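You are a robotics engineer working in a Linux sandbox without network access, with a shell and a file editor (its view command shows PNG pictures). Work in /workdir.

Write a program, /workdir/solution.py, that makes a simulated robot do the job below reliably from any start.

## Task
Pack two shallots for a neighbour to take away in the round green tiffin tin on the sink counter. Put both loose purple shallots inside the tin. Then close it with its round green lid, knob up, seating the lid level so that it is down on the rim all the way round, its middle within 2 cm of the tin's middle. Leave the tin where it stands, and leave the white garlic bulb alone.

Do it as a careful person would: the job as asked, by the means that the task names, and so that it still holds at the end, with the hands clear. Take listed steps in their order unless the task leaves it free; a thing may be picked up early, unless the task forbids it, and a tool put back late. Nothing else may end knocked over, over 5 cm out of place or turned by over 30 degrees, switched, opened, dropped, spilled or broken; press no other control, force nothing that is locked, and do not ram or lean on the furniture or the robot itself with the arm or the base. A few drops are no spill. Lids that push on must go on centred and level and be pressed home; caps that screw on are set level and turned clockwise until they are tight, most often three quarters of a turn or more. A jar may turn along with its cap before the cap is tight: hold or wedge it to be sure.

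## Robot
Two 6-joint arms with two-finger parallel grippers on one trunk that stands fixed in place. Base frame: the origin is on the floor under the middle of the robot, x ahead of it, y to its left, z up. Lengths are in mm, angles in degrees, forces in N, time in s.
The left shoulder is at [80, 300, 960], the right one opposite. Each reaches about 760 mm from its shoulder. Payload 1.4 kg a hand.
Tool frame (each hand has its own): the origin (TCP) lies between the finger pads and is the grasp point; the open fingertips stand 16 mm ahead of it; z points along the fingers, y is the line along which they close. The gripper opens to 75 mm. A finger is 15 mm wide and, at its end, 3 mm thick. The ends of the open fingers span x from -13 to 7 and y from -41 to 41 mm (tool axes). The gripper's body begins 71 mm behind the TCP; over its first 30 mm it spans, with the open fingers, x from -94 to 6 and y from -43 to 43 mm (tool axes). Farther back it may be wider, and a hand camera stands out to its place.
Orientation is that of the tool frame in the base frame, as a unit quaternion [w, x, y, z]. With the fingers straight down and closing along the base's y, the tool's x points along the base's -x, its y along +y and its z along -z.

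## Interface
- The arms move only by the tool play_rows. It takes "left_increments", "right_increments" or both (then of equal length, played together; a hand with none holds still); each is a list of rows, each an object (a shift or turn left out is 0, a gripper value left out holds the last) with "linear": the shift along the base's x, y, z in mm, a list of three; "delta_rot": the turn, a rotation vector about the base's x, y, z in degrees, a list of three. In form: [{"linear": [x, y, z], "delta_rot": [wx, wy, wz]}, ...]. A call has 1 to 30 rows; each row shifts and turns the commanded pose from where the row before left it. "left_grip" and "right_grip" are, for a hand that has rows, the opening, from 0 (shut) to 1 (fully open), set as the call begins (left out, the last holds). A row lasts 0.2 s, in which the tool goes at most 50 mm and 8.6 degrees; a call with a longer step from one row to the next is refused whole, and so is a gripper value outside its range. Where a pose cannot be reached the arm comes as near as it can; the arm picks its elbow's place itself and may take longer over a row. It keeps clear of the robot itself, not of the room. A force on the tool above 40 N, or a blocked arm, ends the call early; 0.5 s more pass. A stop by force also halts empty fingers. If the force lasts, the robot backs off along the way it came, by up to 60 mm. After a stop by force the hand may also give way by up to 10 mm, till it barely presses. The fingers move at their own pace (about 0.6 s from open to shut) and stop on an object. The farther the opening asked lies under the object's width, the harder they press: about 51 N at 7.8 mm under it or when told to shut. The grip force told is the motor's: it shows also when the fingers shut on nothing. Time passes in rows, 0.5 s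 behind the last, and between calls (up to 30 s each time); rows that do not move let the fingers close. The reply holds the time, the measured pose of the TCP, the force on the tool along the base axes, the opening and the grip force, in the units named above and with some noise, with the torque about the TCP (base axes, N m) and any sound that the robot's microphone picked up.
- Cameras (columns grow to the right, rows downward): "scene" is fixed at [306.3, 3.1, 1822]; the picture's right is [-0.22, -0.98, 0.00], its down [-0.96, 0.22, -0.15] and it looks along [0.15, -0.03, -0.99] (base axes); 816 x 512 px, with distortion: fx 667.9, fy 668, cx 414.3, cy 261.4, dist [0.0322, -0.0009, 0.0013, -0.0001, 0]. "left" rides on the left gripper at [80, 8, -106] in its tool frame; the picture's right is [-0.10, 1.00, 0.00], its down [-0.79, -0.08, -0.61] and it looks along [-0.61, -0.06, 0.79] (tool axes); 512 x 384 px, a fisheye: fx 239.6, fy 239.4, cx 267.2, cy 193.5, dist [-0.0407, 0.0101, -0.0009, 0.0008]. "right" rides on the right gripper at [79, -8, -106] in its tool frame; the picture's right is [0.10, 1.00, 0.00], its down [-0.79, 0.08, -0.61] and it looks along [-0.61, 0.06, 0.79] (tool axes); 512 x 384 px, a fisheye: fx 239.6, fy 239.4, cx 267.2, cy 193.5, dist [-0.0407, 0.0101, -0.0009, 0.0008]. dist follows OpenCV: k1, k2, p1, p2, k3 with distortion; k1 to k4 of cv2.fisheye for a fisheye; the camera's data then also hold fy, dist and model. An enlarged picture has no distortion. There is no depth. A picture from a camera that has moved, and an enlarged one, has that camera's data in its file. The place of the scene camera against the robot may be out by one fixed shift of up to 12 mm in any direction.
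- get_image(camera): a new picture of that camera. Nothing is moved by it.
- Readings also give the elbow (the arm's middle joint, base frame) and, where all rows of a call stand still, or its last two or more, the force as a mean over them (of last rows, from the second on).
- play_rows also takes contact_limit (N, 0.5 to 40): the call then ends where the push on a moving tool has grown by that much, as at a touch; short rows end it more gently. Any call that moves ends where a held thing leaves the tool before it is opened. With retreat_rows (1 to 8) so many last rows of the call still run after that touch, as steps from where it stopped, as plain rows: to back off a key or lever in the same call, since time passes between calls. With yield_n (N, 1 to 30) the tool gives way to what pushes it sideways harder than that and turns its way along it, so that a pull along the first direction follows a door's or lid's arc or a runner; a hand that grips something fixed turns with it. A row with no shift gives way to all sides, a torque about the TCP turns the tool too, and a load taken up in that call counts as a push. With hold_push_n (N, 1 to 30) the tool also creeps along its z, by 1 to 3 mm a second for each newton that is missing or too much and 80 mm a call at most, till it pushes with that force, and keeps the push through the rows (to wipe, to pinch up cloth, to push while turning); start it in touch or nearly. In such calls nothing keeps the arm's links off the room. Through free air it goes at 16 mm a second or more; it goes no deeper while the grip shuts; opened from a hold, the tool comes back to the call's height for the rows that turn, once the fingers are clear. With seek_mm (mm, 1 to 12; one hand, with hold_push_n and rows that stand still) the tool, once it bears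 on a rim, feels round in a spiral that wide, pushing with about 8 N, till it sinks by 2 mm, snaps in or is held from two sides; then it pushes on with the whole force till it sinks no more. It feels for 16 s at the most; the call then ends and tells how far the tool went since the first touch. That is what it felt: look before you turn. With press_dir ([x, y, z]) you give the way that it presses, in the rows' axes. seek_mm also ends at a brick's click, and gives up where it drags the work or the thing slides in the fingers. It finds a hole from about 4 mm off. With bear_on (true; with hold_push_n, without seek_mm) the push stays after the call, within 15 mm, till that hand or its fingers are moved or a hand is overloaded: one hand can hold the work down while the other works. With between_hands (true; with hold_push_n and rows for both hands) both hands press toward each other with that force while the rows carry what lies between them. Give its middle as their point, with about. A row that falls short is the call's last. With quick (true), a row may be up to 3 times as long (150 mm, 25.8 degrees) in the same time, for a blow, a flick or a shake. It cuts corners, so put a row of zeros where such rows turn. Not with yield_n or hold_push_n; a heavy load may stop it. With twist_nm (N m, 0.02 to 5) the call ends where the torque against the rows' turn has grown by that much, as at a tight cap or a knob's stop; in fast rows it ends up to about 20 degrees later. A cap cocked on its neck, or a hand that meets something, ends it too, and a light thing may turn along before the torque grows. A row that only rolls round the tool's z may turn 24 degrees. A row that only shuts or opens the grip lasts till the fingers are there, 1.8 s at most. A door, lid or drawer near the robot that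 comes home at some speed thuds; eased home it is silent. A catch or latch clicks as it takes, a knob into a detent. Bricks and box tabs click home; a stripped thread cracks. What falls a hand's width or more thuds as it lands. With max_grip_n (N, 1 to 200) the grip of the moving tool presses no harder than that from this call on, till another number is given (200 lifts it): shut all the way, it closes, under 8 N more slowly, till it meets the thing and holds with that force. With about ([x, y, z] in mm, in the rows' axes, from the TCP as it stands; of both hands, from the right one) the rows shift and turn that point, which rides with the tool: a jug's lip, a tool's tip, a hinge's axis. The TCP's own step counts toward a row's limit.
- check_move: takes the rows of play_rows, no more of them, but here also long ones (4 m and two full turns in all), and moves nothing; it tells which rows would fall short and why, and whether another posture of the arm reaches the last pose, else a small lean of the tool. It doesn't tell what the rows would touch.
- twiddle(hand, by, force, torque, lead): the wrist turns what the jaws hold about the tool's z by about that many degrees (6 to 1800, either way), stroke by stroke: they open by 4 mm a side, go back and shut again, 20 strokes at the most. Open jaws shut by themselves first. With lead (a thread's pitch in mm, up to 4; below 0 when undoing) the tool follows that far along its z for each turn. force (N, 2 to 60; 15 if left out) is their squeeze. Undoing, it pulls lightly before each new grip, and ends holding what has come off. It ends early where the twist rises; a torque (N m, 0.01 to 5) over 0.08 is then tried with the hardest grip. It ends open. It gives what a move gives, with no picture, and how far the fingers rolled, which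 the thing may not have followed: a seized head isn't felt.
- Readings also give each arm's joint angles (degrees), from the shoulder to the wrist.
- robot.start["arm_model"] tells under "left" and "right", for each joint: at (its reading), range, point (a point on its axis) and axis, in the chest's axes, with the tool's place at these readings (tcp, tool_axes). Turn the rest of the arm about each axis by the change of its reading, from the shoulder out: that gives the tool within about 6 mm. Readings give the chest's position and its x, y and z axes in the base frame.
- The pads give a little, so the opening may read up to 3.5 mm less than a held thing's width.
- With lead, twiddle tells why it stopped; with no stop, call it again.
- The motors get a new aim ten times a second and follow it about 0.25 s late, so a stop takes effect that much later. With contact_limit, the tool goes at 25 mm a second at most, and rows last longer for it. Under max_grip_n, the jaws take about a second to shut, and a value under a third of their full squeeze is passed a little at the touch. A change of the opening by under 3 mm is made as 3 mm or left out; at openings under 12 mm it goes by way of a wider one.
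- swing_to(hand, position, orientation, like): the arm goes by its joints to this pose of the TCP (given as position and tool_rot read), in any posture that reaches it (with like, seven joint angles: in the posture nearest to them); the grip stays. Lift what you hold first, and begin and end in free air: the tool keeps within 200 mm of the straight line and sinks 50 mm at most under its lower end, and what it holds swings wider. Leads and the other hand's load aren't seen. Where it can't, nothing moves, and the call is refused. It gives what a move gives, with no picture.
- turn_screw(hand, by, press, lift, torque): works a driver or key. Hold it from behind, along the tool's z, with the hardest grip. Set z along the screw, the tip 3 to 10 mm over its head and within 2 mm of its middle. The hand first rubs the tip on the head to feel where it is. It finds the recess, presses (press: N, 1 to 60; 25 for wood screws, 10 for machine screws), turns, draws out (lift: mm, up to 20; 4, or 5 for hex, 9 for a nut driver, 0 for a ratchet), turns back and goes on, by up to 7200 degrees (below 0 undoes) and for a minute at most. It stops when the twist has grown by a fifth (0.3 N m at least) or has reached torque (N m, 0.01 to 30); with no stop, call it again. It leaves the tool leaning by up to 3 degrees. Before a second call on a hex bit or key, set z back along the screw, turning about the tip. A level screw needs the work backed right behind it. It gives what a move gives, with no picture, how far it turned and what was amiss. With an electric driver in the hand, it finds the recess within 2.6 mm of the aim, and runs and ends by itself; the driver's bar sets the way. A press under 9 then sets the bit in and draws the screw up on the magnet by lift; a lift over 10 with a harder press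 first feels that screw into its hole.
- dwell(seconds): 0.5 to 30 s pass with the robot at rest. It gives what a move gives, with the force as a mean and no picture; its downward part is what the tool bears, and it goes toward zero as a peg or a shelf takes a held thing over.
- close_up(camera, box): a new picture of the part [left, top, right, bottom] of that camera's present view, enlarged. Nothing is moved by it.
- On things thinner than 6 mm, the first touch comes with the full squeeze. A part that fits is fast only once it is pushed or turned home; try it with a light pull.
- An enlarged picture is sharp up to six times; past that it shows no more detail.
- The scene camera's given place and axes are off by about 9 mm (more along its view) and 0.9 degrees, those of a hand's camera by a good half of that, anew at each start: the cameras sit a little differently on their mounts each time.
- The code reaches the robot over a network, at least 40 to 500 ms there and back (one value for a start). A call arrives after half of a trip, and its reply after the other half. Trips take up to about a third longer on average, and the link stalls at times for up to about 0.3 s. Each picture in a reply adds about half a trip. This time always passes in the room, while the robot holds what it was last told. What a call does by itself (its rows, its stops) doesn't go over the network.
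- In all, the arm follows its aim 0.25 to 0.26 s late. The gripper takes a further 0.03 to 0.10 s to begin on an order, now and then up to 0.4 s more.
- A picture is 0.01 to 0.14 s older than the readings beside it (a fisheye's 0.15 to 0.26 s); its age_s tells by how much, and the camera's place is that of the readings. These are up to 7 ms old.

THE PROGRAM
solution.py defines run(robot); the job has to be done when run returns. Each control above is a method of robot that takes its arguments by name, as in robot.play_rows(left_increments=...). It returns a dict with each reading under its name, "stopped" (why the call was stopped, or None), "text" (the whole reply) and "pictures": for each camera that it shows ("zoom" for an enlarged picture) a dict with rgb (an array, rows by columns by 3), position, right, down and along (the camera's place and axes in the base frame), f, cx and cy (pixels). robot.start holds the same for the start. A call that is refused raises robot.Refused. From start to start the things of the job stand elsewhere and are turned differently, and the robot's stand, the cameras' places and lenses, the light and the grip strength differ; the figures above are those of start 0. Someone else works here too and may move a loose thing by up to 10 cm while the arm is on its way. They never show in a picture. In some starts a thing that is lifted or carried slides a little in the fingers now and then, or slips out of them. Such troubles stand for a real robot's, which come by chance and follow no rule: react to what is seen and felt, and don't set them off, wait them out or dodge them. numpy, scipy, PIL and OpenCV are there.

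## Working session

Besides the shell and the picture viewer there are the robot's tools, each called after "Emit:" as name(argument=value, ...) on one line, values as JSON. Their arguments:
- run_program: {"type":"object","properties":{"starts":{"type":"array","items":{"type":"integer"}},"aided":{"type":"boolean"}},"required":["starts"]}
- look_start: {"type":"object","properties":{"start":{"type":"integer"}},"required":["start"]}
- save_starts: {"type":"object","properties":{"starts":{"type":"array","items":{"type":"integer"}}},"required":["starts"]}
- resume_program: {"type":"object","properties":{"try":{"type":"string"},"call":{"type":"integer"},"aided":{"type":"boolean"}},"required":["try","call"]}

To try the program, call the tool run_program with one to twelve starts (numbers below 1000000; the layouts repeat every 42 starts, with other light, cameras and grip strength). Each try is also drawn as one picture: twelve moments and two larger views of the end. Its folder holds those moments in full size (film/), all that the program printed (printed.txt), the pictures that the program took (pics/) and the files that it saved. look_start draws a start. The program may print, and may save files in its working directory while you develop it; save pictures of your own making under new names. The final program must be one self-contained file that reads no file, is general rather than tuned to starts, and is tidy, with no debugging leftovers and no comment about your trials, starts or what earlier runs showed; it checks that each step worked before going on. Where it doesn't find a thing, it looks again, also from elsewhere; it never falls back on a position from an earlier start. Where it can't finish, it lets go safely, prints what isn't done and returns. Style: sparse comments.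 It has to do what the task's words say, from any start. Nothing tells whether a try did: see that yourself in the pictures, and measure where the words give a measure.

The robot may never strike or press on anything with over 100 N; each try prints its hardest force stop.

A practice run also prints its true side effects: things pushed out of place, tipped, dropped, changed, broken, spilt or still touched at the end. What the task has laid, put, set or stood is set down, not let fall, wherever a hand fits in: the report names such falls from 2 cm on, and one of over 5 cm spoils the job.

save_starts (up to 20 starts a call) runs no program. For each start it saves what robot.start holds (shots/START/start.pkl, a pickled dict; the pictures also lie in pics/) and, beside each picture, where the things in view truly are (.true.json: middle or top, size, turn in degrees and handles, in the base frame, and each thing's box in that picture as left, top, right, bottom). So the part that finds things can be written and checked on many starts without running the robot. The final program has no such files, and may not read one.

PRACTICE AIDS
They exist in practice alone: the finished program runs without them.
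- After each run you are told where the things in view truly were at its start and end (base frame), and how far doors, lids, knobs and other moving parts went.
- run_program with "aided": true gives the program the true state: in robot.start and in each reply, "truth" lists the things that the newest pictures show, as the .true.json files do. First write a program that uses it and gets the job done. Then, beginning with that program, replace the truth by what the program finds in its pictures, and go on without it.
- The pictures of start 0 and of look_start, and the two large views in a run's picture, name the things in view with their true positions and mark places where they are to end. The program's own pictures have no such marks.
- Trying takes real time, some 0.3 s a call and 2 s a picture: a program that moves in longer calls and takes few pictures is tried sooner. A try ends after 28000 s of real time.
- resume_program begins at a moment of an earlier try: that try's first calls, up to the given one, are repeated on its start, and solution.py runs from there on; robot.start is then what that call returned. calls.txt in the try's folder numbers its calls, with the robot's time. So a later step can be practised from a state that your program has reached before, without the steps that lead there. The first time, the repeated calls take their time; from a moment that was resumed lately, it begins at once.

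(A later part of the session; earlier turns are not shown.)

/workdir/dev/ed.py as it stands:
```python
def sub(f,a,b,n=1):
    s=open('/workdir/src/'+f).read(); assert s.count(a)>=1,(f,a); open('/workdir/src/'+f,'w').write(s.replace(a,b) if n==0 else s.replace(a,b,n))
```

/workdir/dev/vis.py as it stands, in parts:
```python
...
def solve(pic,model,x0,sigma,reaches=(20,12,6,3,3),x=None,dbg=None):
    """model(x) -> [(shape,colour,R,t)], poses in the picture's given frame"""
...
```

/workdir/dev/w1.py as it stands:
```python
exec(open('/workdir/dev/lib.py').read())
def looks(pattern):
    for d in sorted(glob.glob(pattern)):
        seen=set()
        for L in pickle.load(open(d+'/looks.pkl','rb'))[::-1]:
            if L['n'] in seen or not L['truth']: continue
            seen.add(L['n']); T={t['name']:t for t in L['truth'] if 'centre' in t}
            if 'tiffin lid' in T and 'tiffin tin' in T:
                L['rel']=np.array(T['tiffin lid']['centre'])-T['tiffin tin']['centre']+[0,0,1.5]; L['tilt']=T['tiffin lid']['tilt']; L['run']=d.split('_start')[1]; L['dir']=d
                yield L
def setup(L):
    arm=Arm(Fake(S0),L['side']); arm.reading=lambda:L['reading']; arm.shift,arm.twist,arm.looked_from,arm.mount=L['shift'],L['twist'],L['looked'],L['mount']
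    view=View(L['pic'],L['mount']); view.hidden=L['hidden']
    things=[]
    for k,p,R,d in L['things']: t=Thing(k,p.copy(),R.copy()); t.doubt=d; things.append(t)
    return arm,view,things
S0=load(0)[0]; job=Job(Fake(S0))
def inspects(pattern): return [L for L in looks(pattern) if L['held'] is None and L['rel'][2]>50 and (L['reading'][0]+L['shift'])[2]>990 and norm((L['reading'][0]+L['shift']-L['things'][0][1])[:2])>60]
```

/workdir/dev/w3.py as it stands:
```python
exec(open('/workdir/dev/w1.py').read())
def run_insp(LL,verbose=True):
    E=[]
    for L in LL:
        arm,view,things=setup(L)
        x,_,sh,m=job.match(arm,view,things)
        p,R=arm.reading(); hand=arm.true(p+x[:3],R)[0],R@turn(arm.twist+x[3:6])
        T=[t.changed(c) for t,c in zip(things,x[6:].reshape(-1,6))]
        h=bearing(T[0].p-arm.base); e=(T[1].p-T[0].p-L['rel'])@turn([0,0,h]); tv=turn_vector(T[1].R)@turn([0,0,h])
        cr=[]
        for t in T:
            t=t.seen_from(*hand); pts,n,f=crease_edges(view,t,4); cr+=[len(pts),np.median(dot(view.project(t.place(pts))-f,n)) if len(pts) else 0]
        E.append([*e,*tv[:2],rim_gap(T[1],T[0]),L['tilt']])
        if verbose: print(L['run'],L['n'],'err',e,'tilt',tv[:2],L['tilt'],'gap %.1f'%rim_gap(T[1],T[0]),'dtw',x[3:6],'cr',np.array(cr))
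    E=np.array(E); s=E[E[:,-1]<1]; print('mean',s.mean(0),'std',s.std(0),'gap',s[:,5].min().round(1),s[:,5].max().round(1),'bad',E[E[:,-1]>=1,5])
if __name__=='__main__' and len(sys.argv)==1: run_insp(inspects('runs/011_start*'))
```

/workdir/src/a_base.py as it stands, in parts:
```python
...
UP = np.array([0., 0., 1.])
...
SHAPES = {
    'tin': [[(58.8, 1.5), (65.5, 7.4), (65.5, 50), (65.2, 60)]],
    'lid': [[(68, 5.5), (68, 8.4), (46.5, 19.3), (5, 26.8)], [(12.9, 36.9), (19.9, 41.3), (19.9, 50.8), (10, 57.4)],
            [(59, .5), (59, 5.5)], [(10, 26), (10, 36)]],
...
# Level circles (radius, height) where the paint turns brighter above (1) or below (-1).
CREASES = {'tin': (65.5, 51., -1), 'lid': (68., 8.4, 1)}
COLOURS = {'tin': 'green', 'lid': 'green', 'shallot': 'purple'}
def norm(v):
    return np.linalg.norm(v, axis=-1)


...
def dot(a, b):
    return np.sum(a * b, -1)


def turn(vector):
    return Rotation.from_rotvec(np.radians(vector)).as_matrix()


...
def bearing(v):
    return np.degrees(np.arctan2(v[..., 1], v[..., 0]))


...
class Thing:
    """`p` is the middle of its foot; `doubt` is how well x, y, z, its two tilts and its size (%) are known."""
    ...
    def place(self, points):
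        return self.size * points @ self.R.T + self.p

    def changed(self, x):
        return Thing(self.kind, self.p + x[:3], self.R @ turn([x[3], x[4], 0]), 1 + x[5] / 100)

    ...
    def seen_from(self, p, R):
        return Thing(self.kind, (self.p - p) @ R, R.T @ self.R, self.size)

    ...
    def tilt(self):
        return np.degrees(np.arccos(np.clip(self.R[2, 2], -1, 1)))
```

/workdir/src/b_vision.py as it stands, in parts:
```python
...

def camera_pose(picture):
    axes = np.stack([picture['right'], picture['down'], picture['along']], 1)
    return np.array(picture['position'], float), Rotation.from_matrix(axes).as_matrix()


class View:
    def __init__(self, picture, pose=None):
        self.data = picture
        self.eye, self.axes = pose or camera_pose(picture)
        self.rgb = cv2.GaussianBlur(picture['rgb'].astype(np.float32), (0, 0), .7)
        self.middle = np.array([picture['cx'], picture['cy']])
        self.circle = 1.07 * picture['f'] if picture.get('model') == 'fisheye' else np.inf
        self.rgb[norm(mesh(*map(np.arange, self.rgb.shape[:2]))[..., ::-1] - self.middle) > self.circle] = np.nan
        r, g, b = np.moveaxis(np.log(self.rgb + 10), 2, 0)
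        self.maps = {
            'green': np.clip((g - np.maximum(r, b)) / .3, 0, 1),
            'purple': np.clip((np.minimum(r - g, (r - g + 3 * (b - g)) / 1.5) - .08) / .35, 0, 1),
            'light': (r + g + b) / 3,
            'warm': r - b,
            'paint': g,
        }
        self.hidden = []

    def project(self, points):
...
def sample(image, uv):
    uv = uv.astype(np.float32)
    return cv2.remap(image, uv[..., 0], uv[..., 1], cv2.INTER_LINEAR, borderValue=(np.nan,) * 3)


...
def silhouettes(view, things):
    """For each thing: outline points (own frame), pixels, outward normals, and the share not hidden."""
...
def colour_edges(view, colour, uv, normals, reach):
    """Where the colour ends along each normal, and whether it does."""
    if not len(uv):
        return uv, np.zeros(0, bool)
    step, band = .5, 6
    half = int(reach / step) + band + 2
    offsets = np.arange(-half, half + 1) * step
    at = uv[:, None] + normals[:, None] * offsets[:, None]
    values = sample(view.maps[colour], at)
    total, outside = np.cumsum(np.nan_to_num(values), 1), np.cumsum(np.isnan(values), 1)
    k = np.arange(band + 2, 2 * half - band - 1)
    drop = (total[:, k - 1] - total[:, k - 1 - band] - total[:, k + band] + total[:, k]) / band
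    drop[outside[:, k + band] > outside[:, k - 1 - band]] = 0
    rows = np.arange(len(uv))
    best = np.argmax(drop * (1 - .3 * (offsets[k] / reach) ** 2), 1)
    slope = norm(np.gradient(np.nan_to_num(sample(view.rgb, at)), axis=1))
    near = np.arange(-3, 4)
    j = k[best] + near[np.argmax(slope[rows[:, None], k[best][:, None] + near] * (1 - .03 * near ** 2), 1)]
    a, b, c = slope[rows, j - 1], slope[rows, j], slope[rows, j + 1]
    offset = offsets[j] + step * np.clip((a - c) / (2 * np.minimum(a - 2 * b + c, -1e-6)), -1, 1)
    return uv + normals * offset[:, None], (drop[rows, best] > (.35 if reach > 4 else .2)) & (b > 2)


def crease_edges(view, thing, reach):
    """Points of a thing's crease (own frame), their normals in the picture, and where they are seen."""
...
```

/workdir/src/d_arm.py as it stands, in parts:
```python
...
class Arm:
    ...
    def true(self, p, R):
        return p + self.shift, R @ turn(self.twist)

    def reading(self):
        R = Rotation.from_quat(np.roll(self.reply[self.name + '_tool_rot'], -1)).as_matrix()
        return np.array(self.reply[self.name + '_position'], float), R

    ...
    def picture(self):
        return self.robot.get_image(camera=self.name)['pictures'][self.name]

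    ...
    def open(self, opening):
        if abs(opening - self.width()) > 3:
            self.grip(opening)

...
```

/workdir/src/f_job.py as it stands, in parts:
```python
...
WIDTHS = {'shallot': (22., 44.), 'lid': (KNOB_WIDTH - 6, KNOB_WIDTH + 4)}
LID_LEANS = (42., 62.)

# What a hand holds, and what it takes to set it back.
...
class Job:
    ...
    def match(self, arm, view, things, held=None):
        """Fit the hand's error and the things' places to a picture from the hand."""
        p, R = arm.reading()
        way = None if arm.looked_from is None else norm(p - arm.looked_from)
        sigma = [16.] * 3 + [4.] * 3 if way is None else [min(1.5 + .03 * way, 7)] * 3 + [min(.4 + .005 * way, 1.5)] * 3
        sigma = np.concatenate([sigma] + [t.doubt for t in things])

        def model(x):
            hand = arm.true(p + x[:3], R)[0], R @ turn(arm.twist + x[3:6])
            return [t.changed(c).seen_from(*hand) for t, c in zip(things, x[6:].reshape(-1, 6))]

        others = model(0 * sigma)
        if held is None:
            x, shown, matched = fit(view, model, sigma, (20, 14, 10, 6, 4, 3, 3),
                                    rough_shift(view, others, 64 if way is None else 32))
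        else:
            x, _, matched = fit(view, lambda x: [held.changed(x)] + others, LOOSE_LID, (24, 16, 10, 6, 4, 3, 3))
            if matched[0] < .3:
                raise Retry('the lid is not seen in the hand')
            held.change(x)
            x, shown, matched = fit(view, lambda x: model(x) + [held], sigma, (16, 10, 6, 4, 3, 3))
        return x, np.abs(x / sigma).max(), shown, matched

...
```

View /tmp/m.jpg

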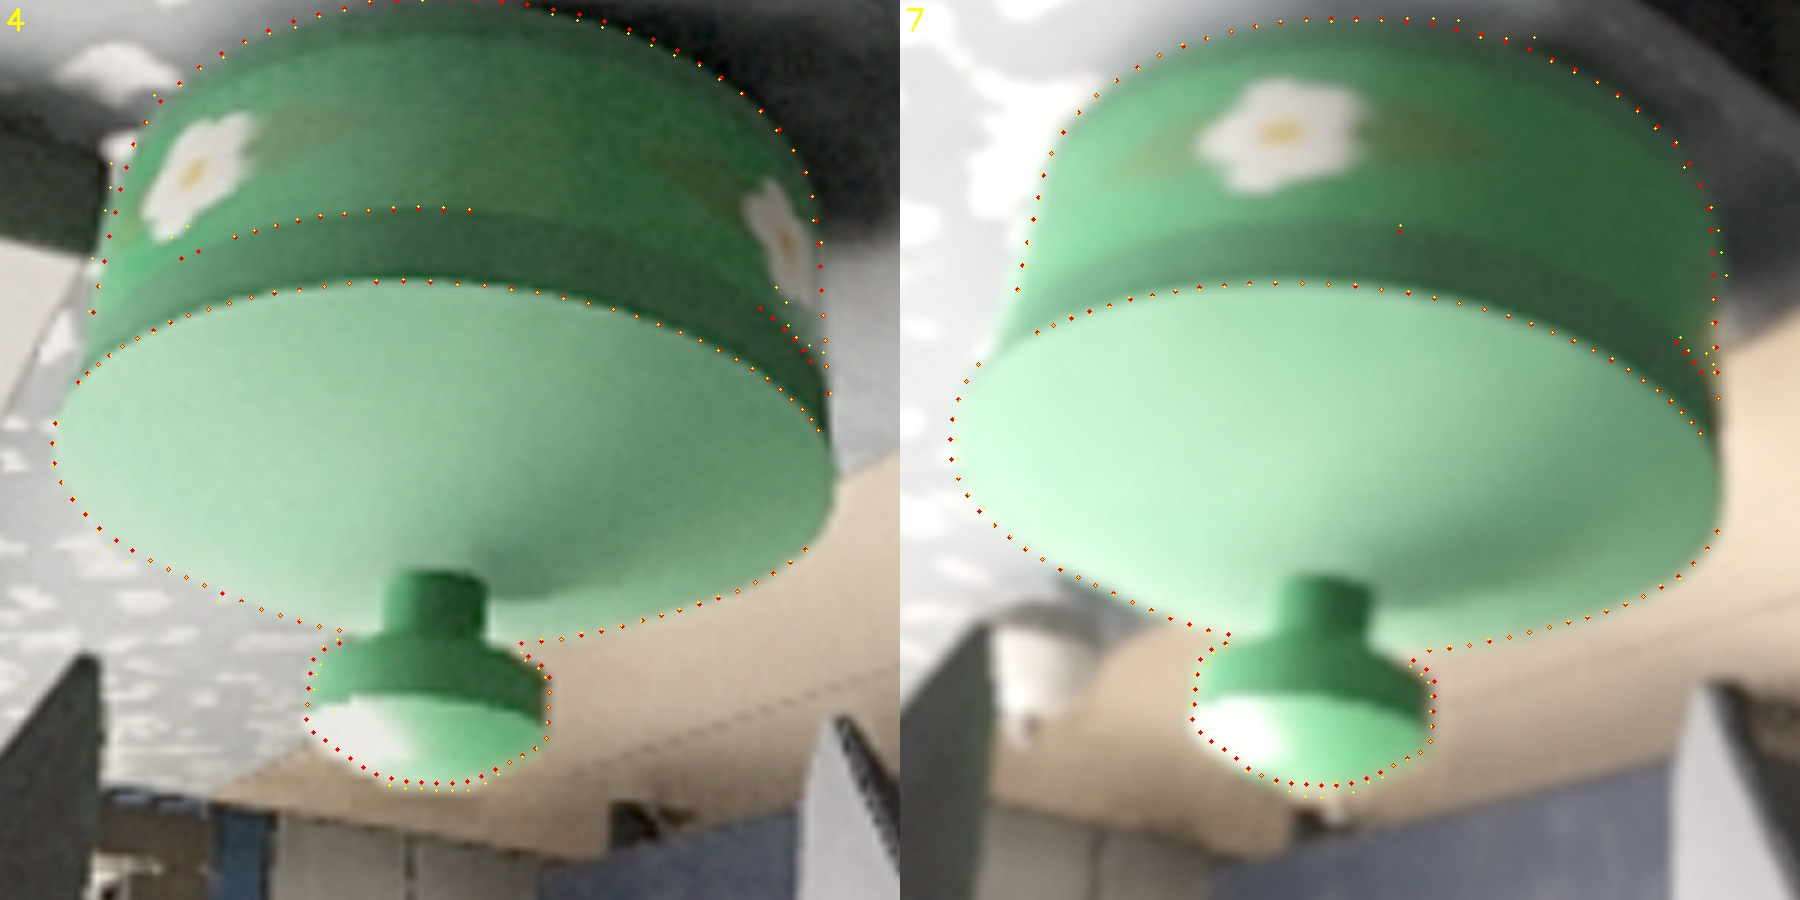

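```bash
cd /workdir; python3 - <<'E'
exec(open('/workdir/dev/ed.py').read())
sub('b_vision.py',"'paint': g,","'paint': 2.5 * g,")
sub('b_vision.py',"        r, g, b = np.moveaxis","        self.linear = cv2.GaussianBlur((picture['rgb'].astype(np.float32) / 255) ** GAMMA, (0, 0), .7)\n        r, g, b = np.moveaxis")
sub('b_vision.py',"""    slope = norm(np.gradient(np.nan_to_num(sample(view.rgb, at)), axis=1))
""","""    slope = norm(np.gradient(np.nan_to_num(sample(view.linear, at)), axis=1))
""")
sub('b_vision.py',"-1e-6)), -1, 1)","-1e-9)), -1, 1)")
sub('b_vision.py'," & (b > 2)"," & (b > .0005)")
sub('b_vision.py',"def camera_pose","GAMMA = 2.2\n\n\ndef camera_pose")
E
cat > dev/w5.py <<'E'
exec(open('/workdir/dev/w3.py').read())
def run_held(LL,verbose=False):
    E=[]
    for L in LL:
        arm,view,things=setup(L); held=Thing('lid',*L['held'])
        x,_,sh,m=job.match(arm,view,things,held)
        p,R=arm.reading(); p,R=arm.true(p+x[:3],R)[0],R@turn(arm.twist+x[3:6])
        tin=things[0].changed(x[6:12]); lid=Thing('lid',p+R@held.p,R@held.R)
        h=bearing(tin.p-arm.base); e=(lid.p-tin.p-L['rel'])@turn([0,0,h])
        E.append([*e,lid.tilt()-L['tilt'],int(L['run'])])
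    E=np.array(E); print('held mean',E[:,:4].mean(0),'std',E[:,:4].std(0))
    if verbose:
        for r in np.unique(E[:,4]): print(int(r),(E[:,4]==r).sum(),E[E[:,4]==r,:4].mean(0),E[E[:,4]==r,:4].std(0))
def helds(pattern,most=6):
    LL=[L for L in looks(pattern) if L['held'] is not None and L['rel'][2]<70 and norm(L['rel'][:2])<20]; out=[]
    for r in sorted({L['dir'] for L in LL}): 
        own=[L for L in LL if L['dir']==r]; out+=own[::max(1,len(own)//most)][:most]
    return out
E
cat > dev/w6.py <<'E'
import sys; sys.argv.append('x')
exec(open('/workdir/dev/w5.py').read())
I,H=inspects('runs/011_start*'),helds('runs/011_start*')
for GAMMA in (1,1.6,2.2,3):
    print(GAMMA); run_insp(I,GAMMA==2.2); run_held(H,GAMMA==2.2)
E
python3 dev/w6.py
```

```text
1
mean [-1.35 -0.93  2.09 -0.39  0.11  3.05  0.  ] std [1.62 0.74 1.44 0.42 0.82 1.65 0.  ] gap 0.7 6.5 bad [9.84]
held mean [ 0.89 -0.09  0.08 -0.07] std [0.87 0.37 0.95 0.58]
1.6
mean [-1.22 -0.67  2.18 -0.19  0.19  3.01  0.  ] std [1.43 0.62 1.38 0.32 0.78 1.52 0.  ] gap 0.9 6.4 bad [9.33]
held mean [ 0.98 -0.08 -0.03 -0.07] std [0.87 0.37 0.97 0.57]
2.2
12 24 err [-0.08 -0.54  1.53] tilt [0.08 0.21] 0 gap 1.8 dtw [-0.03  0.32 -0.11] cr [41.    0.41 38.    0.01]
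13 82 err [ 0.72 -0.07  1.71] tilt [-0.02 -0.06] 0 gap 1.8 dtw [-0.13  0.17  0.08] cr [40.    0.27 40.   -0.03]
13 72 err [-1.87 -0.29  2.49] tilt [-0.02  0.15] 0 gap 2.7 dtw [-0.18  0.33  0.09] cr [41.    0.38 38.   -0.01]
13 60 err [ 1.24 -0.37  1.72] tilt [ 0.62 -3.2 ] 3 gap 9.3 dtw [-0.04  0.26 -0.12] cr [41.    0.25 38.   -0.  ]
13 43 err [-1.56 -0.51  2.55] tilt [ 0.05 -0.5 ] 0 gap 3.1 dtw [-0.34  0.03 -0.03] cr [40.    0.58 40.   -0.01]
13 31 err [-1.9  -0.11  3.09] tilt [ 0.21 -0.35] 0 gap 3.5 dtw [-0.15 -0.09 -0.04] cr [41.    0.38 41.    0.01]
17 24 err [ 1.35  0.19 -0.42] tilt [-0.    1.19] 0 gap 0.9 dtw [-0.08  0.52 -0.07] cr [41.    0.32 41.   -0.02]
19 29 err [-0.93 -0.38  1.95] tilt [-0.01  0.09] 0 gap 2.0 dtw [-0.08  0.33 -0.05] cr [38.    0.36 35.   -0.01]
22 21 err [ 0.46 -0.52  1.8 ] tilt [-0.22 -0.4 ] 0 gap 2.3 dtw [0.01 0.27 0.05] cr [39.    0.24 38.   -0.03]
3 24 err [0.14 0.03 0.35] tilt [-0.12  0.69] 0 gap 1.1 dtw [0.05 0.48 0.02] cr [41.    0.26 37.    0.02]
31 64 err [-2.75 -1.78  2.66] tilt [-0.09  1.06] 0 gap 3.8 dtw [-0.4   0.2   0.83] cr [39.    0.01 36.    0.01]
31 61 err [-2.02 -1.68  1.88] tilt [-0.42  1.22] 0 gap 3.3 dtw [-0.19  0.21  0.27] cr [38.    0.07 36.    0.03]
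31 47 err [-1.64 -0.64  1.18] tilt [-0.61  1.4 ] 0 gap 2.9 dtw [-0.15  0.17  0.25] cr [41.    0.22 36.    0.02]
31 38 err [-2.66 -0.49  2.12] tilt [-0.28  1.34] 0 gap 3.6 dtw [-0.15  0.92  0.46] cr [41.    0.18 38.    0.04]
31 35 err [-2.04 -0.33  2.46] tilt [-0.23  0.6 ] 0 gap 3.2 dtw [-0.11  0.23  0.2 ] cr [41.    0.17 36.    0.01]
31 26 err [-2.77 -1.1   2.8 ] tilt [-0.18  0.76] 0 gap 3.7 dtw [-0.1   0.25  0.09] cr [36.    0.15 33.    0.01]
36 22 err [ 1.44 -0.04  0.39] tilt [-0.22  0.71] 0 gap 1.2 dtw [-0.06  0.36  0.06] cr [41.    0.17 38.   -0.  ]
37 23 err [ 0.08 -0.33  1.81] tilt [0.04 0.27] 0 gap 2.1 dtw [0.16 0.34 0.09] cr [39.    0.22 36.   -0.01]
4 26 err [1.13 0.07 0.24] tilt [0.12 0.49] 0 gap 0.8 dtw [-0.19  0.34  0.27] cr [39.    0.07 40.   -0.01]
7 60 err [-2.18  0.22  4.53] tilt [ 0.12 -0.55] 0 gap 5.1 dtw [ 0.21  0.8  -0.24] cr [40.    0.33 36.    0.  ]
7 50 err [-3.09  0.27  4.92] tilt [ 0.56 -1.16] 0 gap 6.3 dtw [ 0.05  0.06 -0.06] cr [39.   0.3 35.  -0. ]
7 33 err [-1.63  0.12  4.37] tilt [ 0.46 -1.01] 0 gap 5.6 dtw [ 0.03  0.07 -0.08] cr [39.    0.34 36.   -0.02]
7 24 err [-2.12 -0.52  4.13] tilt [ 0.35 -0.51] 0 gap 4.8 dtw [ 0.18  0.66 -0.34] cr [39.    0.33 38.   -0.03]
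mean [-1.09 -0.38  2.21 -0.02  0.26  2.98  0.  ] std [1.43 0.54 1.39 0.27 0.74 1.49 0.  ] gap 0.8 6.3 bad [9.3]
held mean [ 1.02 -0.06 -0.1  -0.06] std [0.89 0.38 0.96 0.55]
3 5 [ 0.56  0.34 -1.08  0.02] [0.29 0.16 1.2  0.25]
4 4 [ 1.44  0.26 -0.7   0.1 ] [0.28 0.35 0.48 0.36]
7 6 [ 0.39 -0.25  0.21  0.74] [0.56 0.41 0.31 0.36]
12 5 [ 1.29 -0.14 -0.85 -0.02] [0.67 0.34 0.56 0.46]
13 6 [ 0.38 -0.12  0.64 -0.37] [0.6  0.3  1.23 0.61]
17 5 [ 1.33 -0.03 -0.44 -0.37] [0.33 0.24 0.52 0.39]
19 6 [ 2.48 -0.45 -0.38  0.09] [0.83 0.29 0.75 0.49]
22 2 [-0.59 -0.48  1.48 -0.23] [0.14 0.22 0.57 0.1 ]
31 6 [ 1.32  0.03  0.12 -0.62] [0.42 0.34 0.45 0.25]
36 3 [0.74 0.2  0.2  0.18] [0.68 0.29 0.32 0.2 ]
37 4 [ 0.78  0.06  0.67 -0.23] [0.37 0.06 0.16 0.41]
3
mean [-0.25 -0.35  2.06  0.11  0.13  2.82  0.  ] std [1.57 0.5  1.41 0.27 0.76 1.67 0.  ] gap 0.4 6.2 bad [8.48]
held mean [ 1.18 -0.06 -0.16 -0.07] std [0.88 0.38 1.1  0.53]
```

```bash
cd /workdir; cat > dev/w7.py <<'E'
import sys; sys.argv.append('x')
exec(open('/workdir/dev/w5.py').read())
pat=sys.argv[1] if sys.argv[1]!='x' else 'runs/011_start*'
I,H=inspects(pat),helds(pat,4)
def edges_of(L):
    arm,view,things=setup(L); held=None if L['held'] is None else Thing('lid',*L['held'])
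    x,_,sh,m=job.match(arm,view,things,held)
    p,R=arm.reading(); p,R=arm.true(p+x[:3],R)[0],R@turn(arm.twist+x[3:6])
    T=[t.changed(c) for t,c in zip(things,x[6:].reshape(-1,6))]
    if held: T.append(Thing('lid',p+R@held.p,R@held.R))
    TT=[t.seen_from(p,R) for t in T]; rows=[]
    for k,(t,(pts,uv,n,_)) in enumerate(zip(TT,silhouettes(view,TT))):
        f,ok=colour_edges(view,'green',uv,n,3); rows.append((k,0,pts[ok],n[ok],f[ok])); rows.append((k,1,*crease_edges(view,t,3)))
    return view,p,R,T,rows
names=['foot r','foot z','wall lo r','wall hi r','band z','disc r','disc z','crease z','dome z','knob r','knob lo z','knob top z']
def basis(k,c,pts):
    r=norm(pts[:,:2]); z=pts[:,2]; o=np.c_[pts[:,:2]/r[:,None],0*r]; u=np.tile(UP,(len(r),1)); B=np.zeros((len(names),len(r),3)); w=lambda m:m[:,None]*1.
    if k==0:
        f=np.clip((7.4-z)/5.9,0,1); h=np.clip((z-7.4)/43,0,1)
        B[0]=o*w(f); B[1]=u*w(z<7.5); B[2]=o*w((1-f)*(1-h)); B[3]=o*w(h)
        if c: B[4]=u
    else:
        B[5]=o*w(r>66)
        if c: B[7]=u
        else: B[6]=u*w(r>66); B[8]=u*w((r<=66)&(z>9)&(z<27)); B[9]=o*w(z>36.5); B[10]=u*w((z>36.5)&(z<46)); B[11]=u*w(z>46)
    return B
D=[]
for L in I+H:
    view,p,R,T,rows=edges_of(L); seated=L['held'] is None and L['tilt']<1
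    def res(x,s=None):
        hand=p+x[:3],R@turn(x[3:6]); TT=[T[0],Thing('lid',T[0].p+L['rel']+x[6:9],(np.eye(3) if seated else T[1].R)@turn([*x[9:11],0]))]
        TT=[t.seen_from(*hand) for t in TT]
        return np.concatenate([dot(view.project(TT[k].place(pts+(0 if s is None else np.tensordot(s,basis(k,c,pts),1))))-f,n) for k,c,pts,n,f in rows if len(pts)])
    r=res(np.zeros(11)); Jp=np.stack([(res(.01*e)-r)/.01 for e in np.eye(11)],1); Js=np.stack([(res(np.zeros(11),.01*e)-r)/.01 for e in np.eye(len(names))],1)
    D.append((r,Jp,Js,np.array([50,50,50,1.,1,1,.35,.35,.2 if seated else .4]+[.1 if seated else 1.]*2),1/sum(M['run']==L['run'] for M in (I if L['held'] is None else H))))
s=np.zeros(len(names)); X=[np.zeros(11) for d in D]
for it,sc in enumerate((3,2,1,.7,.5,.5,.5)):
    A=np.eye(len(names))/1.5**2; b=np.zeros(len(names)); K=[]
    for (r,Jp,Js,sg,wt),x in zip(D,X):
        w=(1+((r+Jp@x+Js@s)/sc)**2)**-1/1.**2; Hi=np.linalg.inv(Jp.T@(Jp*w[:,None])+np.diag(sg**-2.)); C=Jp.T@(Js*w[:,None]); g=Jp.T@(w*r)
        A+=wt*(Js.T@(Js*w[:,None])-C.T@Hi@C); b+=wt*(Js.T@(w*r)-C.T@Hi@g); K.append((Hi,C,g))
    s=-np.linalg.solve(A,b); X=[-Hi@(g+C@s) for Hi,C,g in K]
for n,v,e in zip(names,s,np.sqrt(np.diag(np.linalg.inv(A)))): print(f'{n:12s}{v:6.2f} +-{e:.2f}')
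print(np.median([np.median(np.abs(r+Jp@x+Js@s)) for (r,Jp,Js,_,_),x in zip(D,X)]))
for L,x in list(zip(I,X)): print(L['run'],L['n'],x[3:6])
E
python3 dev/w7.py
```

```text
foot r        1.86 +-0.82
foot z       -0.32 +-0.66
wall lo r     0.36 +-0.41
wall hi r     1.04 +-0.40
band z       -1.26 +-0.55
disc r        0.51 +-0.41
disc z       -0.17 +-0.53
crease z      0.12 +-0.53
dome z        0.10 +-0.55
knob r        0.10 +-0.16
knob lo z     0.51 +-0.56
knob top z    0.51 +-0.59
0.2375260097006952
12 24 [ 0.12 -0.24 -0.01]
13 82 [ 0.02 -0.01  0.09]
13 72 [ 0.1   0.12 -0.02]
13 60 [-0.05  0.31  0.05]
13 43 [ 0.12  0.53 -0.05]
13 31 [ 0.13  0.38 -0.08]
17 24 [-0.05 -0.99  0.08]
19 29 [0.02 0.06 0.04]
22 21 [-0.18  0.35  0.04]
3 24 [-0.08 -0.35  0.05]
31 64 [ 0.19 -0.85 -0.17]
31 61 [-0.08 -1.09 -0.02]
31 47 [-0.21 -1.    0.24]
31 38 [-0.01 -0.93  0.12]
31 35 [ 0.01 -0.41  0.04]
31 26 [ 0.06 -0.49 -0.03]
36 22 [-0.13 -0.68  0.14]
37 23 [ 0.05 -0.12 -0.  ]
4 26 [ 0.01 -0.34  0.03]
7 60 [ 0.07  0.51 -0.14]
7 50 [ 0.39  1.15 -0.38]
7 33 [ 0.29  0.84 -0.3 ]
7 24 [ 0.28  0.53 -0.21]
```

```bash
cd /workdir; python3 - <<'E'
exec(open('/workdir/dev/ed.py').read())
sub('a_base.py',"[[(58.8, 1.5), (65.5, 7.4), (65.5, 50), (65.2, 60)]]","[[(60.2, 1.2), (65.4, 7.1), (66, 50), (65.8, 60)]]")
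sub('a_base.py',"(65.5, 51., -1)","(66., 49.8, -1)")
sub('a_base.py',"[(12.9, 36.9), (19.9, 41.3), (19.9, 50.8), (10, 57.4)]","[(12.9, 37.2), (19.9, 41.6), (19.9, 51.1), (10, 57.7)]")
sub('f_job.py',"[min(.4 + .005 * way, 1.5)] * 3","[min(TW + .005 * way, 1.5)] * 3")
sub('f_job.py',"LID_LEANS = ","TW = .4\nLID_LEANS = ")
E
cat > dev/w6.py <<'E'
import sys; sys.argv.append('x')
exec(open('/workdir/dev/w5.py').read())
I,H=inspects('runs/011_start*'),helds('runs/011_start*')
for TW in (.4,1.5):
    print(TW); run_insp(I,TW>1); run_held(H,TW>1)
E
python3 dev/w6.py | cut -c1-100
```

```text
0.4
mean [-0.74 -0.36  0.87  0.   -0.05  1.5   0.  ] std [1.25 0.62 1.44 0.29 0.63 1.63 0.  ] gap -0.8 5
held mean [ 0.52  0.02 -0.94 -0.06] std [0.76 0.34 0.8  0.5 ]
1.5
12 24 err [ 0.21 -0.32  0.36] tilt [-0.03 -0.24] 0 gap 0.6 dtw [-0.07 -0.04 -0.32] cr [41.    0.16 3
13 82 err [ 0.99 -0.    0.26] tilt [ 0.27 -0.17] 0 gap 0.6 dtw [-0.29  0.12  0.24] cr [41.    0.08 4
13 72 err [-1.73 -0.18  1.1 ] tilt [0.06 0.1 ] 0 gap 1.2 dtw [-0.23  0.31  0.09] cr [42.    0.27 38.
13 60 err [ 1.12 -0.19  0.51] tilt [ 0.83 -3.29] 3 gap 8.2 dtw [-0.21  0.25  0.03] cr [40.    0.03 3
13 43 err [-1.38 -0.39  1.82] tilt [ 0.23 -0.61] 0 gap 2.5 dtw [-0.5   0.08 -0.01] cr [40.    0.07 4
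13 31 err [-1.98 -0.12  2.36] tilt [ 0.07 -0.41] 0 gap 2.8 dtw [-0.16 -0.11 -0.24] cr [41.   -0.13 4
17 24 err [ 1.95 -0.32 -2.27] tilt [-0.19  1.07] 0 gap -1.1 dtw [-0.19  0.58 -0.13] cr [41.    0.15 
19 29 err [ 0.04 -0.45 -0.24] tilt [0.1  0.13] 0 gap -0.1 dtw [-0.33  0.52 -0.23] cr [38.    0.14 35
22 21 err [ 0.08 -0.44  0.43] tilt [-0.11 -0.25] 0 gap 0.7 dtw [-0.04  0.42  0.15] cr [39.    0.14 3
3 24 err [ 0.73 -0.07 -1.53] tilt [-0.09  0.64] 0 gap -0.8 dtw [0.12 0.58 0.12] cr [39.    0.12 38. 
31 64 err [-2.57 -1.73  1.87] tilt [0.09 0.06] 0 gap 2.0 dtw [-0.89 -0.88  0.26] cr [38.    0.02 36.
31 61 err [-1.22 -1.86  0.22] tilt [-0.35  0.85] 0 gap 1.2 dtw [-0.2  -0.29  0.48] cr [38.   -0.03 3
31 47 err [-1.06 -0.76  0.07] tilt [-0.48  0.74] 0 gap 1.0 dtw [-0.16 -0.48  0.56] cr [41.    0.05 3
31 38 err [-1.55 -0.63  0.7 ] tilt [-0.16  0.52] 0 gap 1.3 dtw [-0.21  0.14  0.38] cr [41.    0.03 3
31 35 err [-0.9  -0.77  0.81] tilt [-0.35 -0.01] 0 gap 1.2 dtw [-0.1  -0.24  0.4 ] cr [41.    0.01 3
31 26 err [-2.26 -1.08  1.25] tilt [0.04 0.47] 0 gap 1.8 dtw [-0.11 -0.15  0.2 ] cr [36.    0.06 34.
36 22 err [ 1.43 -0.03 -1.02] tilt [-0.16  0.55] 0 gap -0.4 dtw [-0.09  0.21  0.08] cr [41.    0.08 
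37 23 err [ 0.79 -0.16 -0.09] tilt [0.01 0.02] 0 gap -0.1 dtw [0.38 0.31 0.19] cr [39.    0.03 36.  
4 26 err [ 0.79  0.22 -1.13] tilt [0.38 0.5 ] 0 gap -0.4 dtw [-0.21  0.4   0.44] cr [39.    0.08 40.
7 60 err [-0.84  0.3   2.14] tilt [ 0.07 -0.63] 0 gap 2.8 dtw [ 0.28  0.75 -0.31] cr [39.    0.13 36
7 50 err [-3.45  0.67  3.88] tilt [ 0.27 -1.16] 0 gap 5.2 dtw [ 0.13  0.09 -0.4 ] cr [39.    0.08 35
7 33 err [-1.85  0.28  3.33] tilt [ 0.17 -1.1 ] 0 gap 4.5 dtw [ 0.03  0.05 -0.54] cr [39.    0.02 36
7 24 err [-0.93 -0.32  1.92] tilt [ 0.17 -0.72] 0 gap 2.7 dtw [ 0.23  0.49 -0.5 ] cr [39.    0.16 38
mean [-0.67 -0.37  0.74  0.    0.02  1.34  0.  ] std [1.38 0.59 1.49 0.22 0.61 1.59 0.  ] gap -1.1 5
held mean [ 0.61  0.02 -1.19  0.12] std [0.73 0.34 0.89 0.49]
3 5 [ 0.2   0.29 -2.15  0.51] [0.32 0.2  0.49 0.18]
4 4 [ 1.14  0.28 -2.4   0.47] [0.35 0.31 0.64 0.4 ]
7 6 [ 0.19 -0.12 -0.79  0.55] [0.59 0.49 0.6  0.23]
12 5 [ 0.86 -0.23 -2.01  0.22] [0.51 0.1  0.66 0.5 ]
13 6 [ 0.04 -0.05 -0.28 -0.21] [0.47 0.33 0.31 0.48]
17 5 [ 0.92  0.09 -1.75 -0.28] [0.43 0.18 0.37 0.37]
19 6 [ 1.49 -0.12 -1.17  0.11] [0.79 0.3  0.86 0.6 ]
22 2 [-0.2  -0.24 -0.3  -0.26] [0.34 0.25 0.09 0.23]
31 6 [ 0.82  0.15 -0.46 -0.03] [0.5  0.34 0.29 0.3 ]
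36 3 [ 0.17  0.16 -0.9   0.21] [0.76 0.25 0.35 0.18]
37 4 [ 0.42  0.04 -0.85 -0.16] [0.46 0.05 0.33 0.27]
```

```bash
cd /workdir; python3 - <<'E'
import re,glob,numpy as np
np.set_printoptions(suppress=True,precision=2)
A={'lid':[],'free':[],'shallot':[]}
for f in glob.glob('runs/011_start*/dbg.txt'):
    for l in open(f):
        m=re.match(r'\s+travel \w+ t \S+ at \[(.*?)\] dq \[(.*?)\] w (\S+)',l)
        if m:
            w=float(m[3]); A['lid' if 37<w<41 else 'shallot' if w<37 else 'free'].append(np.array(m[2].split(),float))
for k,v in A.items(): print(k,len(v),np.mean(v,0),np.std(v,0))
E
sed -E 's/ +/ /g' runs/011_start13/dbg.txt | grep -v truth | sed -n '/grip (0, 45/,+12p' | head -14 | cut -c1-220; for s in 3 36 31; do echo "## $s"; sed -E 's/ +/ /g' runs/011_start$s/dbg.txt | grep -B4 -A3 "grip (46" | cut -c1-200| grep -v look; done
```

```text
lid 23 [ 0.03  0.26  0.5   0.61 -0.08 -0.07] [0.14 0.31 0.62 0.51 0.24 0.19]
free 215 [-0.02 -0.22 -0.07 -0.12 -0.02  0.  ] [0.19 0.48 0.57 0.44 0.26 0.27]
shallot 23 [-0.    0.25  0.03  0.07 -0.05 -0.03] [0.15 0.44 0.86 0.49 0.15 0.17]
 grip (0, 45.0) w 38.9 42.8 at [583. 212.2 901.8] F [-0.9, 0.5, 1.0]
 glide t 231.1 to [582.5 210.8 934. ] err [-5.6 -1.3 -7.7] [ 0.4 1.6 -0.4] F [1.3, 0.3, -3.4] w 38.9 calls 1
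 text stopped in row 7 (left hand): the held thing left the tool; the commanded pose is now the measured one
 !! glide the left arm stopped: stopped in row 7 (left hand): the held thing left the tool; the commanded pose is now the measured one
 glide t 233.5 to [582.5 210.8 972.5] err [-3. 1.4 0.5] [ 0.1 0.6 -0. ] F [1.7, 0.3, -1.1] w 15.4 calls 1
 !! close the left arm stopped: stopped in row 7 (left hand): the held thing left the tool; the commanded pose is now the measured one
== close the left arm stopped: stopped in row 7 (left hand): the held thing left the tool; the commanded pose is now the measured one
 glide t 235.0 to [582.5 210.8 972.5] err [-1.2 -0.6 -1.8] [0.1 0.3 0.1] F [-0.8, -0.4, 2.6] w 0.0 calls 1
 grip (75.0,) w 75.1 0.0 at [581.7 209.7 969.8] F [-0.7, 1.6, 0.9]
 travel left t 242.3 at [319.3 462.7 998. ] dq [-0.1 -0.5 0.1 0.3 0. -0.1] w 75.1
gather v18 corner [500. 66.5 860. ] ('tin', [666, -17, 860]) ('lid', [582, 208, 860]) ('garlic', [840, 28, 860]) packed [[699.0, -38.0], [666.0, -22.0]]
 travel left t 248.7 at [489.5 224.7 998.9] dq [-0.1 0.2 0. -0.2 0.2 -0. ] w 75.1
look v19 left dx [-1.6 0.7 2.7] dr [ 0.3 -0.4 -0.1] z 0.5 -> shift [ 29.9 4.3 -10.8] twist [ 1.1 2.6 -3.9] tin:1.00/0.82 lid:1.00/0.83 th [[0.8, -0.4], [0.5, -0.2]]
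 grip (0, 45.0) w 38.9 44.4 at [579.8 207.2 902.9] F [0.4, -0.7, 2.9]
## 3
 plan left cost 11.4 gap -0.7 [ 2.6 49.7 2.3 -0.5 0.6 1.9 25.5 -17.5] end [607.8 -33.1 890. ]
 glide t 80.5 to [577. -34.8 970. ] err [0.7 0.8 0.7] [ 0. -0.2 0.1] F [6.4, -4.8, 1.0] w 28.8 4 calls 2
 glide t 85.8 to [598. -27.2 926. ] err [ 0.8 -1.5 -2.3] [-0.1 0.3 0. ] F [4.4, -3.5, 2.0] w 28.8 3 calls 3
 glide t 88.3 to [607.8 -33.1 890. ] err [ 5.3 -3.2 19.6] [-1.4 -2.3 -0.3] F [-4.9, 3.3, 2.0] w 28.8 calls 1
 grip (46.0,) w 45.9 0.0 at [613.7 -37.1 910.4] F [-2.1, 2.0, 4.0]
 glide t 91.8 to [598. -27.2 926. ] err [ 1.5 -1. 5.6] [-0.5 -0.9 -0.4] F [6.0, -4.7, 0.6] w 45.9 calls 1
 glide t 94.0 to [577. -34.8 970. ] err [0.7 0.7 3.7] [-0.4 -0.5 -0.3] F [-0.5, 0.4, -2.3] w 45.9 calls 1
== fill False
--
 plan right cost 4.5 gap 7.9 [-12.5 44.6 13.3 0.6 0.2 5.1 41. 53. ] end [651.4 -52.3 887.2]
 glide t 138.1 to [593. -19.3 967.2] err [ 0.2 -1.1 -1.5] [-0.5 0.2 -0.1] F [-6.0, -4.1, -2.3] w 31.5 4 calls 1
 glide t 141.3 to [634.3 -59.5 923.2] err [-2.3 -0. -1.4] [-0.2 0.4 0.1] F [-7.1, -2.2, -1.6] w 31.5 3 calls 1
 glide t 144.0 to [651.4 -52.3 887.2] err [ 0.3 -1.1 2.2] [ 0.3 -0.2 0.1] F [-1.0, -0.8, 0.2] w 31.5 calls 1
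 grip (46.0,) w 45.6 0.1 at [654.3 -52.4 889.2] F [3.3, 2.5, 0.4]
 glide t 147.9 to [634.3 -59.5 923.2] err [-0.7 -1.4 -2.3] [-0.1 0.3 -0. ] F [2.8, 0.9, -0.9] w 45.6 calls 1
 glide t 150.5 to [593. -19.3 967.2] err [-0.8 -1.9 -3.1] [-0.2 0.2 -0.1] F [5.8, 2.4, -0.6] w 45.6 calls 1
== fill False
## 36
 plan left cost 10.1 gap 0.4 [-10.7 50.8 -9.9 -0.7 0.3 0.1 0. -17.3] end [606.6 -33.4 887.1]
 glide t 80.5 to [597.6 -48.2 967.1] err [ 1.7 -1.5 -1.2] [-0.1 -0.3 -0.2] F [-6.0, 3.4, -0.8] w 29.0 4 calls 3
 glide t 83.2 to [606.6 -33.4 923.1] err [-1. -1.2 1.9] [-0.2 -0.4 0.1] F [5.4, -3.8, 0.3] w 29.0 3 calls 1
 glide t 85.9 to [606.6 -33.4 887.1] err [ 8.9 -5.9 19.9] [-1.7 -3.2 -0.3] F [-1.2, 0.0, 4.4] w 29.0 calls 1
 grip (46.0,) w 45.9 0.0 at [615.8 -39.9 907.8] F [-4.9, 1.6, 4.2]
 glide t 89.6 to [606.6 -33.4 923.1] err [-2.2 1.7 -5.3] [ 0.4 0.6 -0.1] F [-1.9, 0.7, -2.7] w 45.9 calls 1
 glide t 91.8 to [597.6 -48.2 967.1] err [ -2.4 2.6 -12.8] [ 0.9 1.6 -0.2] F [-6.9, 5.1, -2.4] w 45.9 calls 1
== fill False
--
 plan right cost 2.3 gap 9.3 [ 0.9 43. 3.9 0.6 0.3 3.6 36.6 -11.6] end [653.8 -33.3 885.8]
 glide t 140.1 to [625.1 -58.9 965.8] err [ 0.3 0.7 -2. ] [ 0. 0.2 -0. ] F [6.9, 2.0, 0.8] w 28.1 4 calls 1
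 glide t 142.8 to [638.7 -40. 921.8] err [-1.5 -1.4 -1.3] [-0.3 0.6 0.4] F [-5.9, -2.7, 0.3] w 28.1 3 calls 1
 glide t 145.4 to [653.8 -33.3 885.8] err [-2. -0.3 -2.4] [-0.1 0.3 -0.4] F [2.9, 0.7, 1.7] w 28.1 calls 1
 grip (46.0,) w 45.9 0.0 at [651.7 -33.5 883.2] F [0.8, 0.0, 1.3]
 glide t 149.4 to [638.7 -40. 921.8] err [-0.2 -1.5 0.2] [-0.2 0.3 0. ] F [8.0, 4.6, 1.4] w 45.9 calls 1
 glide t 151.6 to [625.1 -58.9 965.8] err [-1.1 -1.1 -3.2] [-0.2 0.5 0. ] F [3.4, 1.7, -0.3] w 45.9 calls 1
== fill False
## 31
 plan left cost 4.6 gap 7.2 [ -8.5 52.6 -14.7 0.5 -0.5 3.4 25.8 -6. ] end [645.3 -41.2 887.1]
 glide t 92.5 to [620. -33.3 967.1] err [-1.7 -0.8 -1. ] [ 0.1 0.5 -0.2] F [5.8, -3.2, 1.4] w 29.8 4 calls 1
 glide t 96.4 to [635.3 -35.3 923.1] err [-1.2 0.7 -2.4] [0.2 0.3 0. ] F [3.8, -2.8, -0.9] w 29.8 3 calls 2
 glide t 99.0 to [645.3 -41.2 887.1] err [-1.4 1.5 -1.5] [0.1 0.3 0.1] F [-5.5, 1.9, -0.5] w 29.8 calls 1
 grip (46.0,) w 45.9 0.1 at [644.2 -39.9 885.9] F [-8.5, 4.3, 0.3]
 glide t 102.9 to [635.3 -35.3 923.1] err [-0.4 1. -5.7] [0.3 0.6 0.1] F [5.4, -2.9, -1.2] w 45.9 calls 1
 glide t 105.1 to [620. -33.3 967.1] err [-1.1 1. -5.6] [0.4 0.6 0.3] F [1.0, -0.2, -1.9] w 45.9 calls 1
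== fill False
--
 plan right cost 5.7 gap 5.3 [ 1.2 45.6 20.9 0.3 0.5 4.7 56.9 8.7] end [637.9 -2.7 886.7]
 glide t 151.3 to [583.3 -21. 966.7] err [ 0.1 2. -0.8] [ 0.3 -0.4 0.2] F [1.7, 0.4, 1.4] w 28.2 4 calls 3
 glide t 155.4 to [615.1 -14.4 922.7] err [ 1.1 -1.3 -1.4] [-0. 0.2 -0.2] F [-5.7, -2.5, -1.9] w 28.2 3 calls 2
 glide t 158.1 to [637.9 -2.7 886.7] err [1.6 0.5 2. ] [-0. -0.4 -0.1] F [-8.3, -3.7, -1.2] w 28.2 calls 1
 grip (46.0,) w 46.2 0.1 at [639.5 -2.6 888.9] F [0.5, 0.0, -0.3]
 glide t 162.7 to [615.1 -14.4 922.7] err [ 3. -0.2 4.1] [ 0.1 -0.7 -0. ] F [6.6, 3.2, 0.6] w 46.2 calls 1
 glide t 164.9 to [583.3 -21. 966.7] err [3.1 0.2 5.2] [ 0.4 -1.4 -0.1] F [-0.9, -0.9, -1.5] w 46.2 calls 1
== fill False
```

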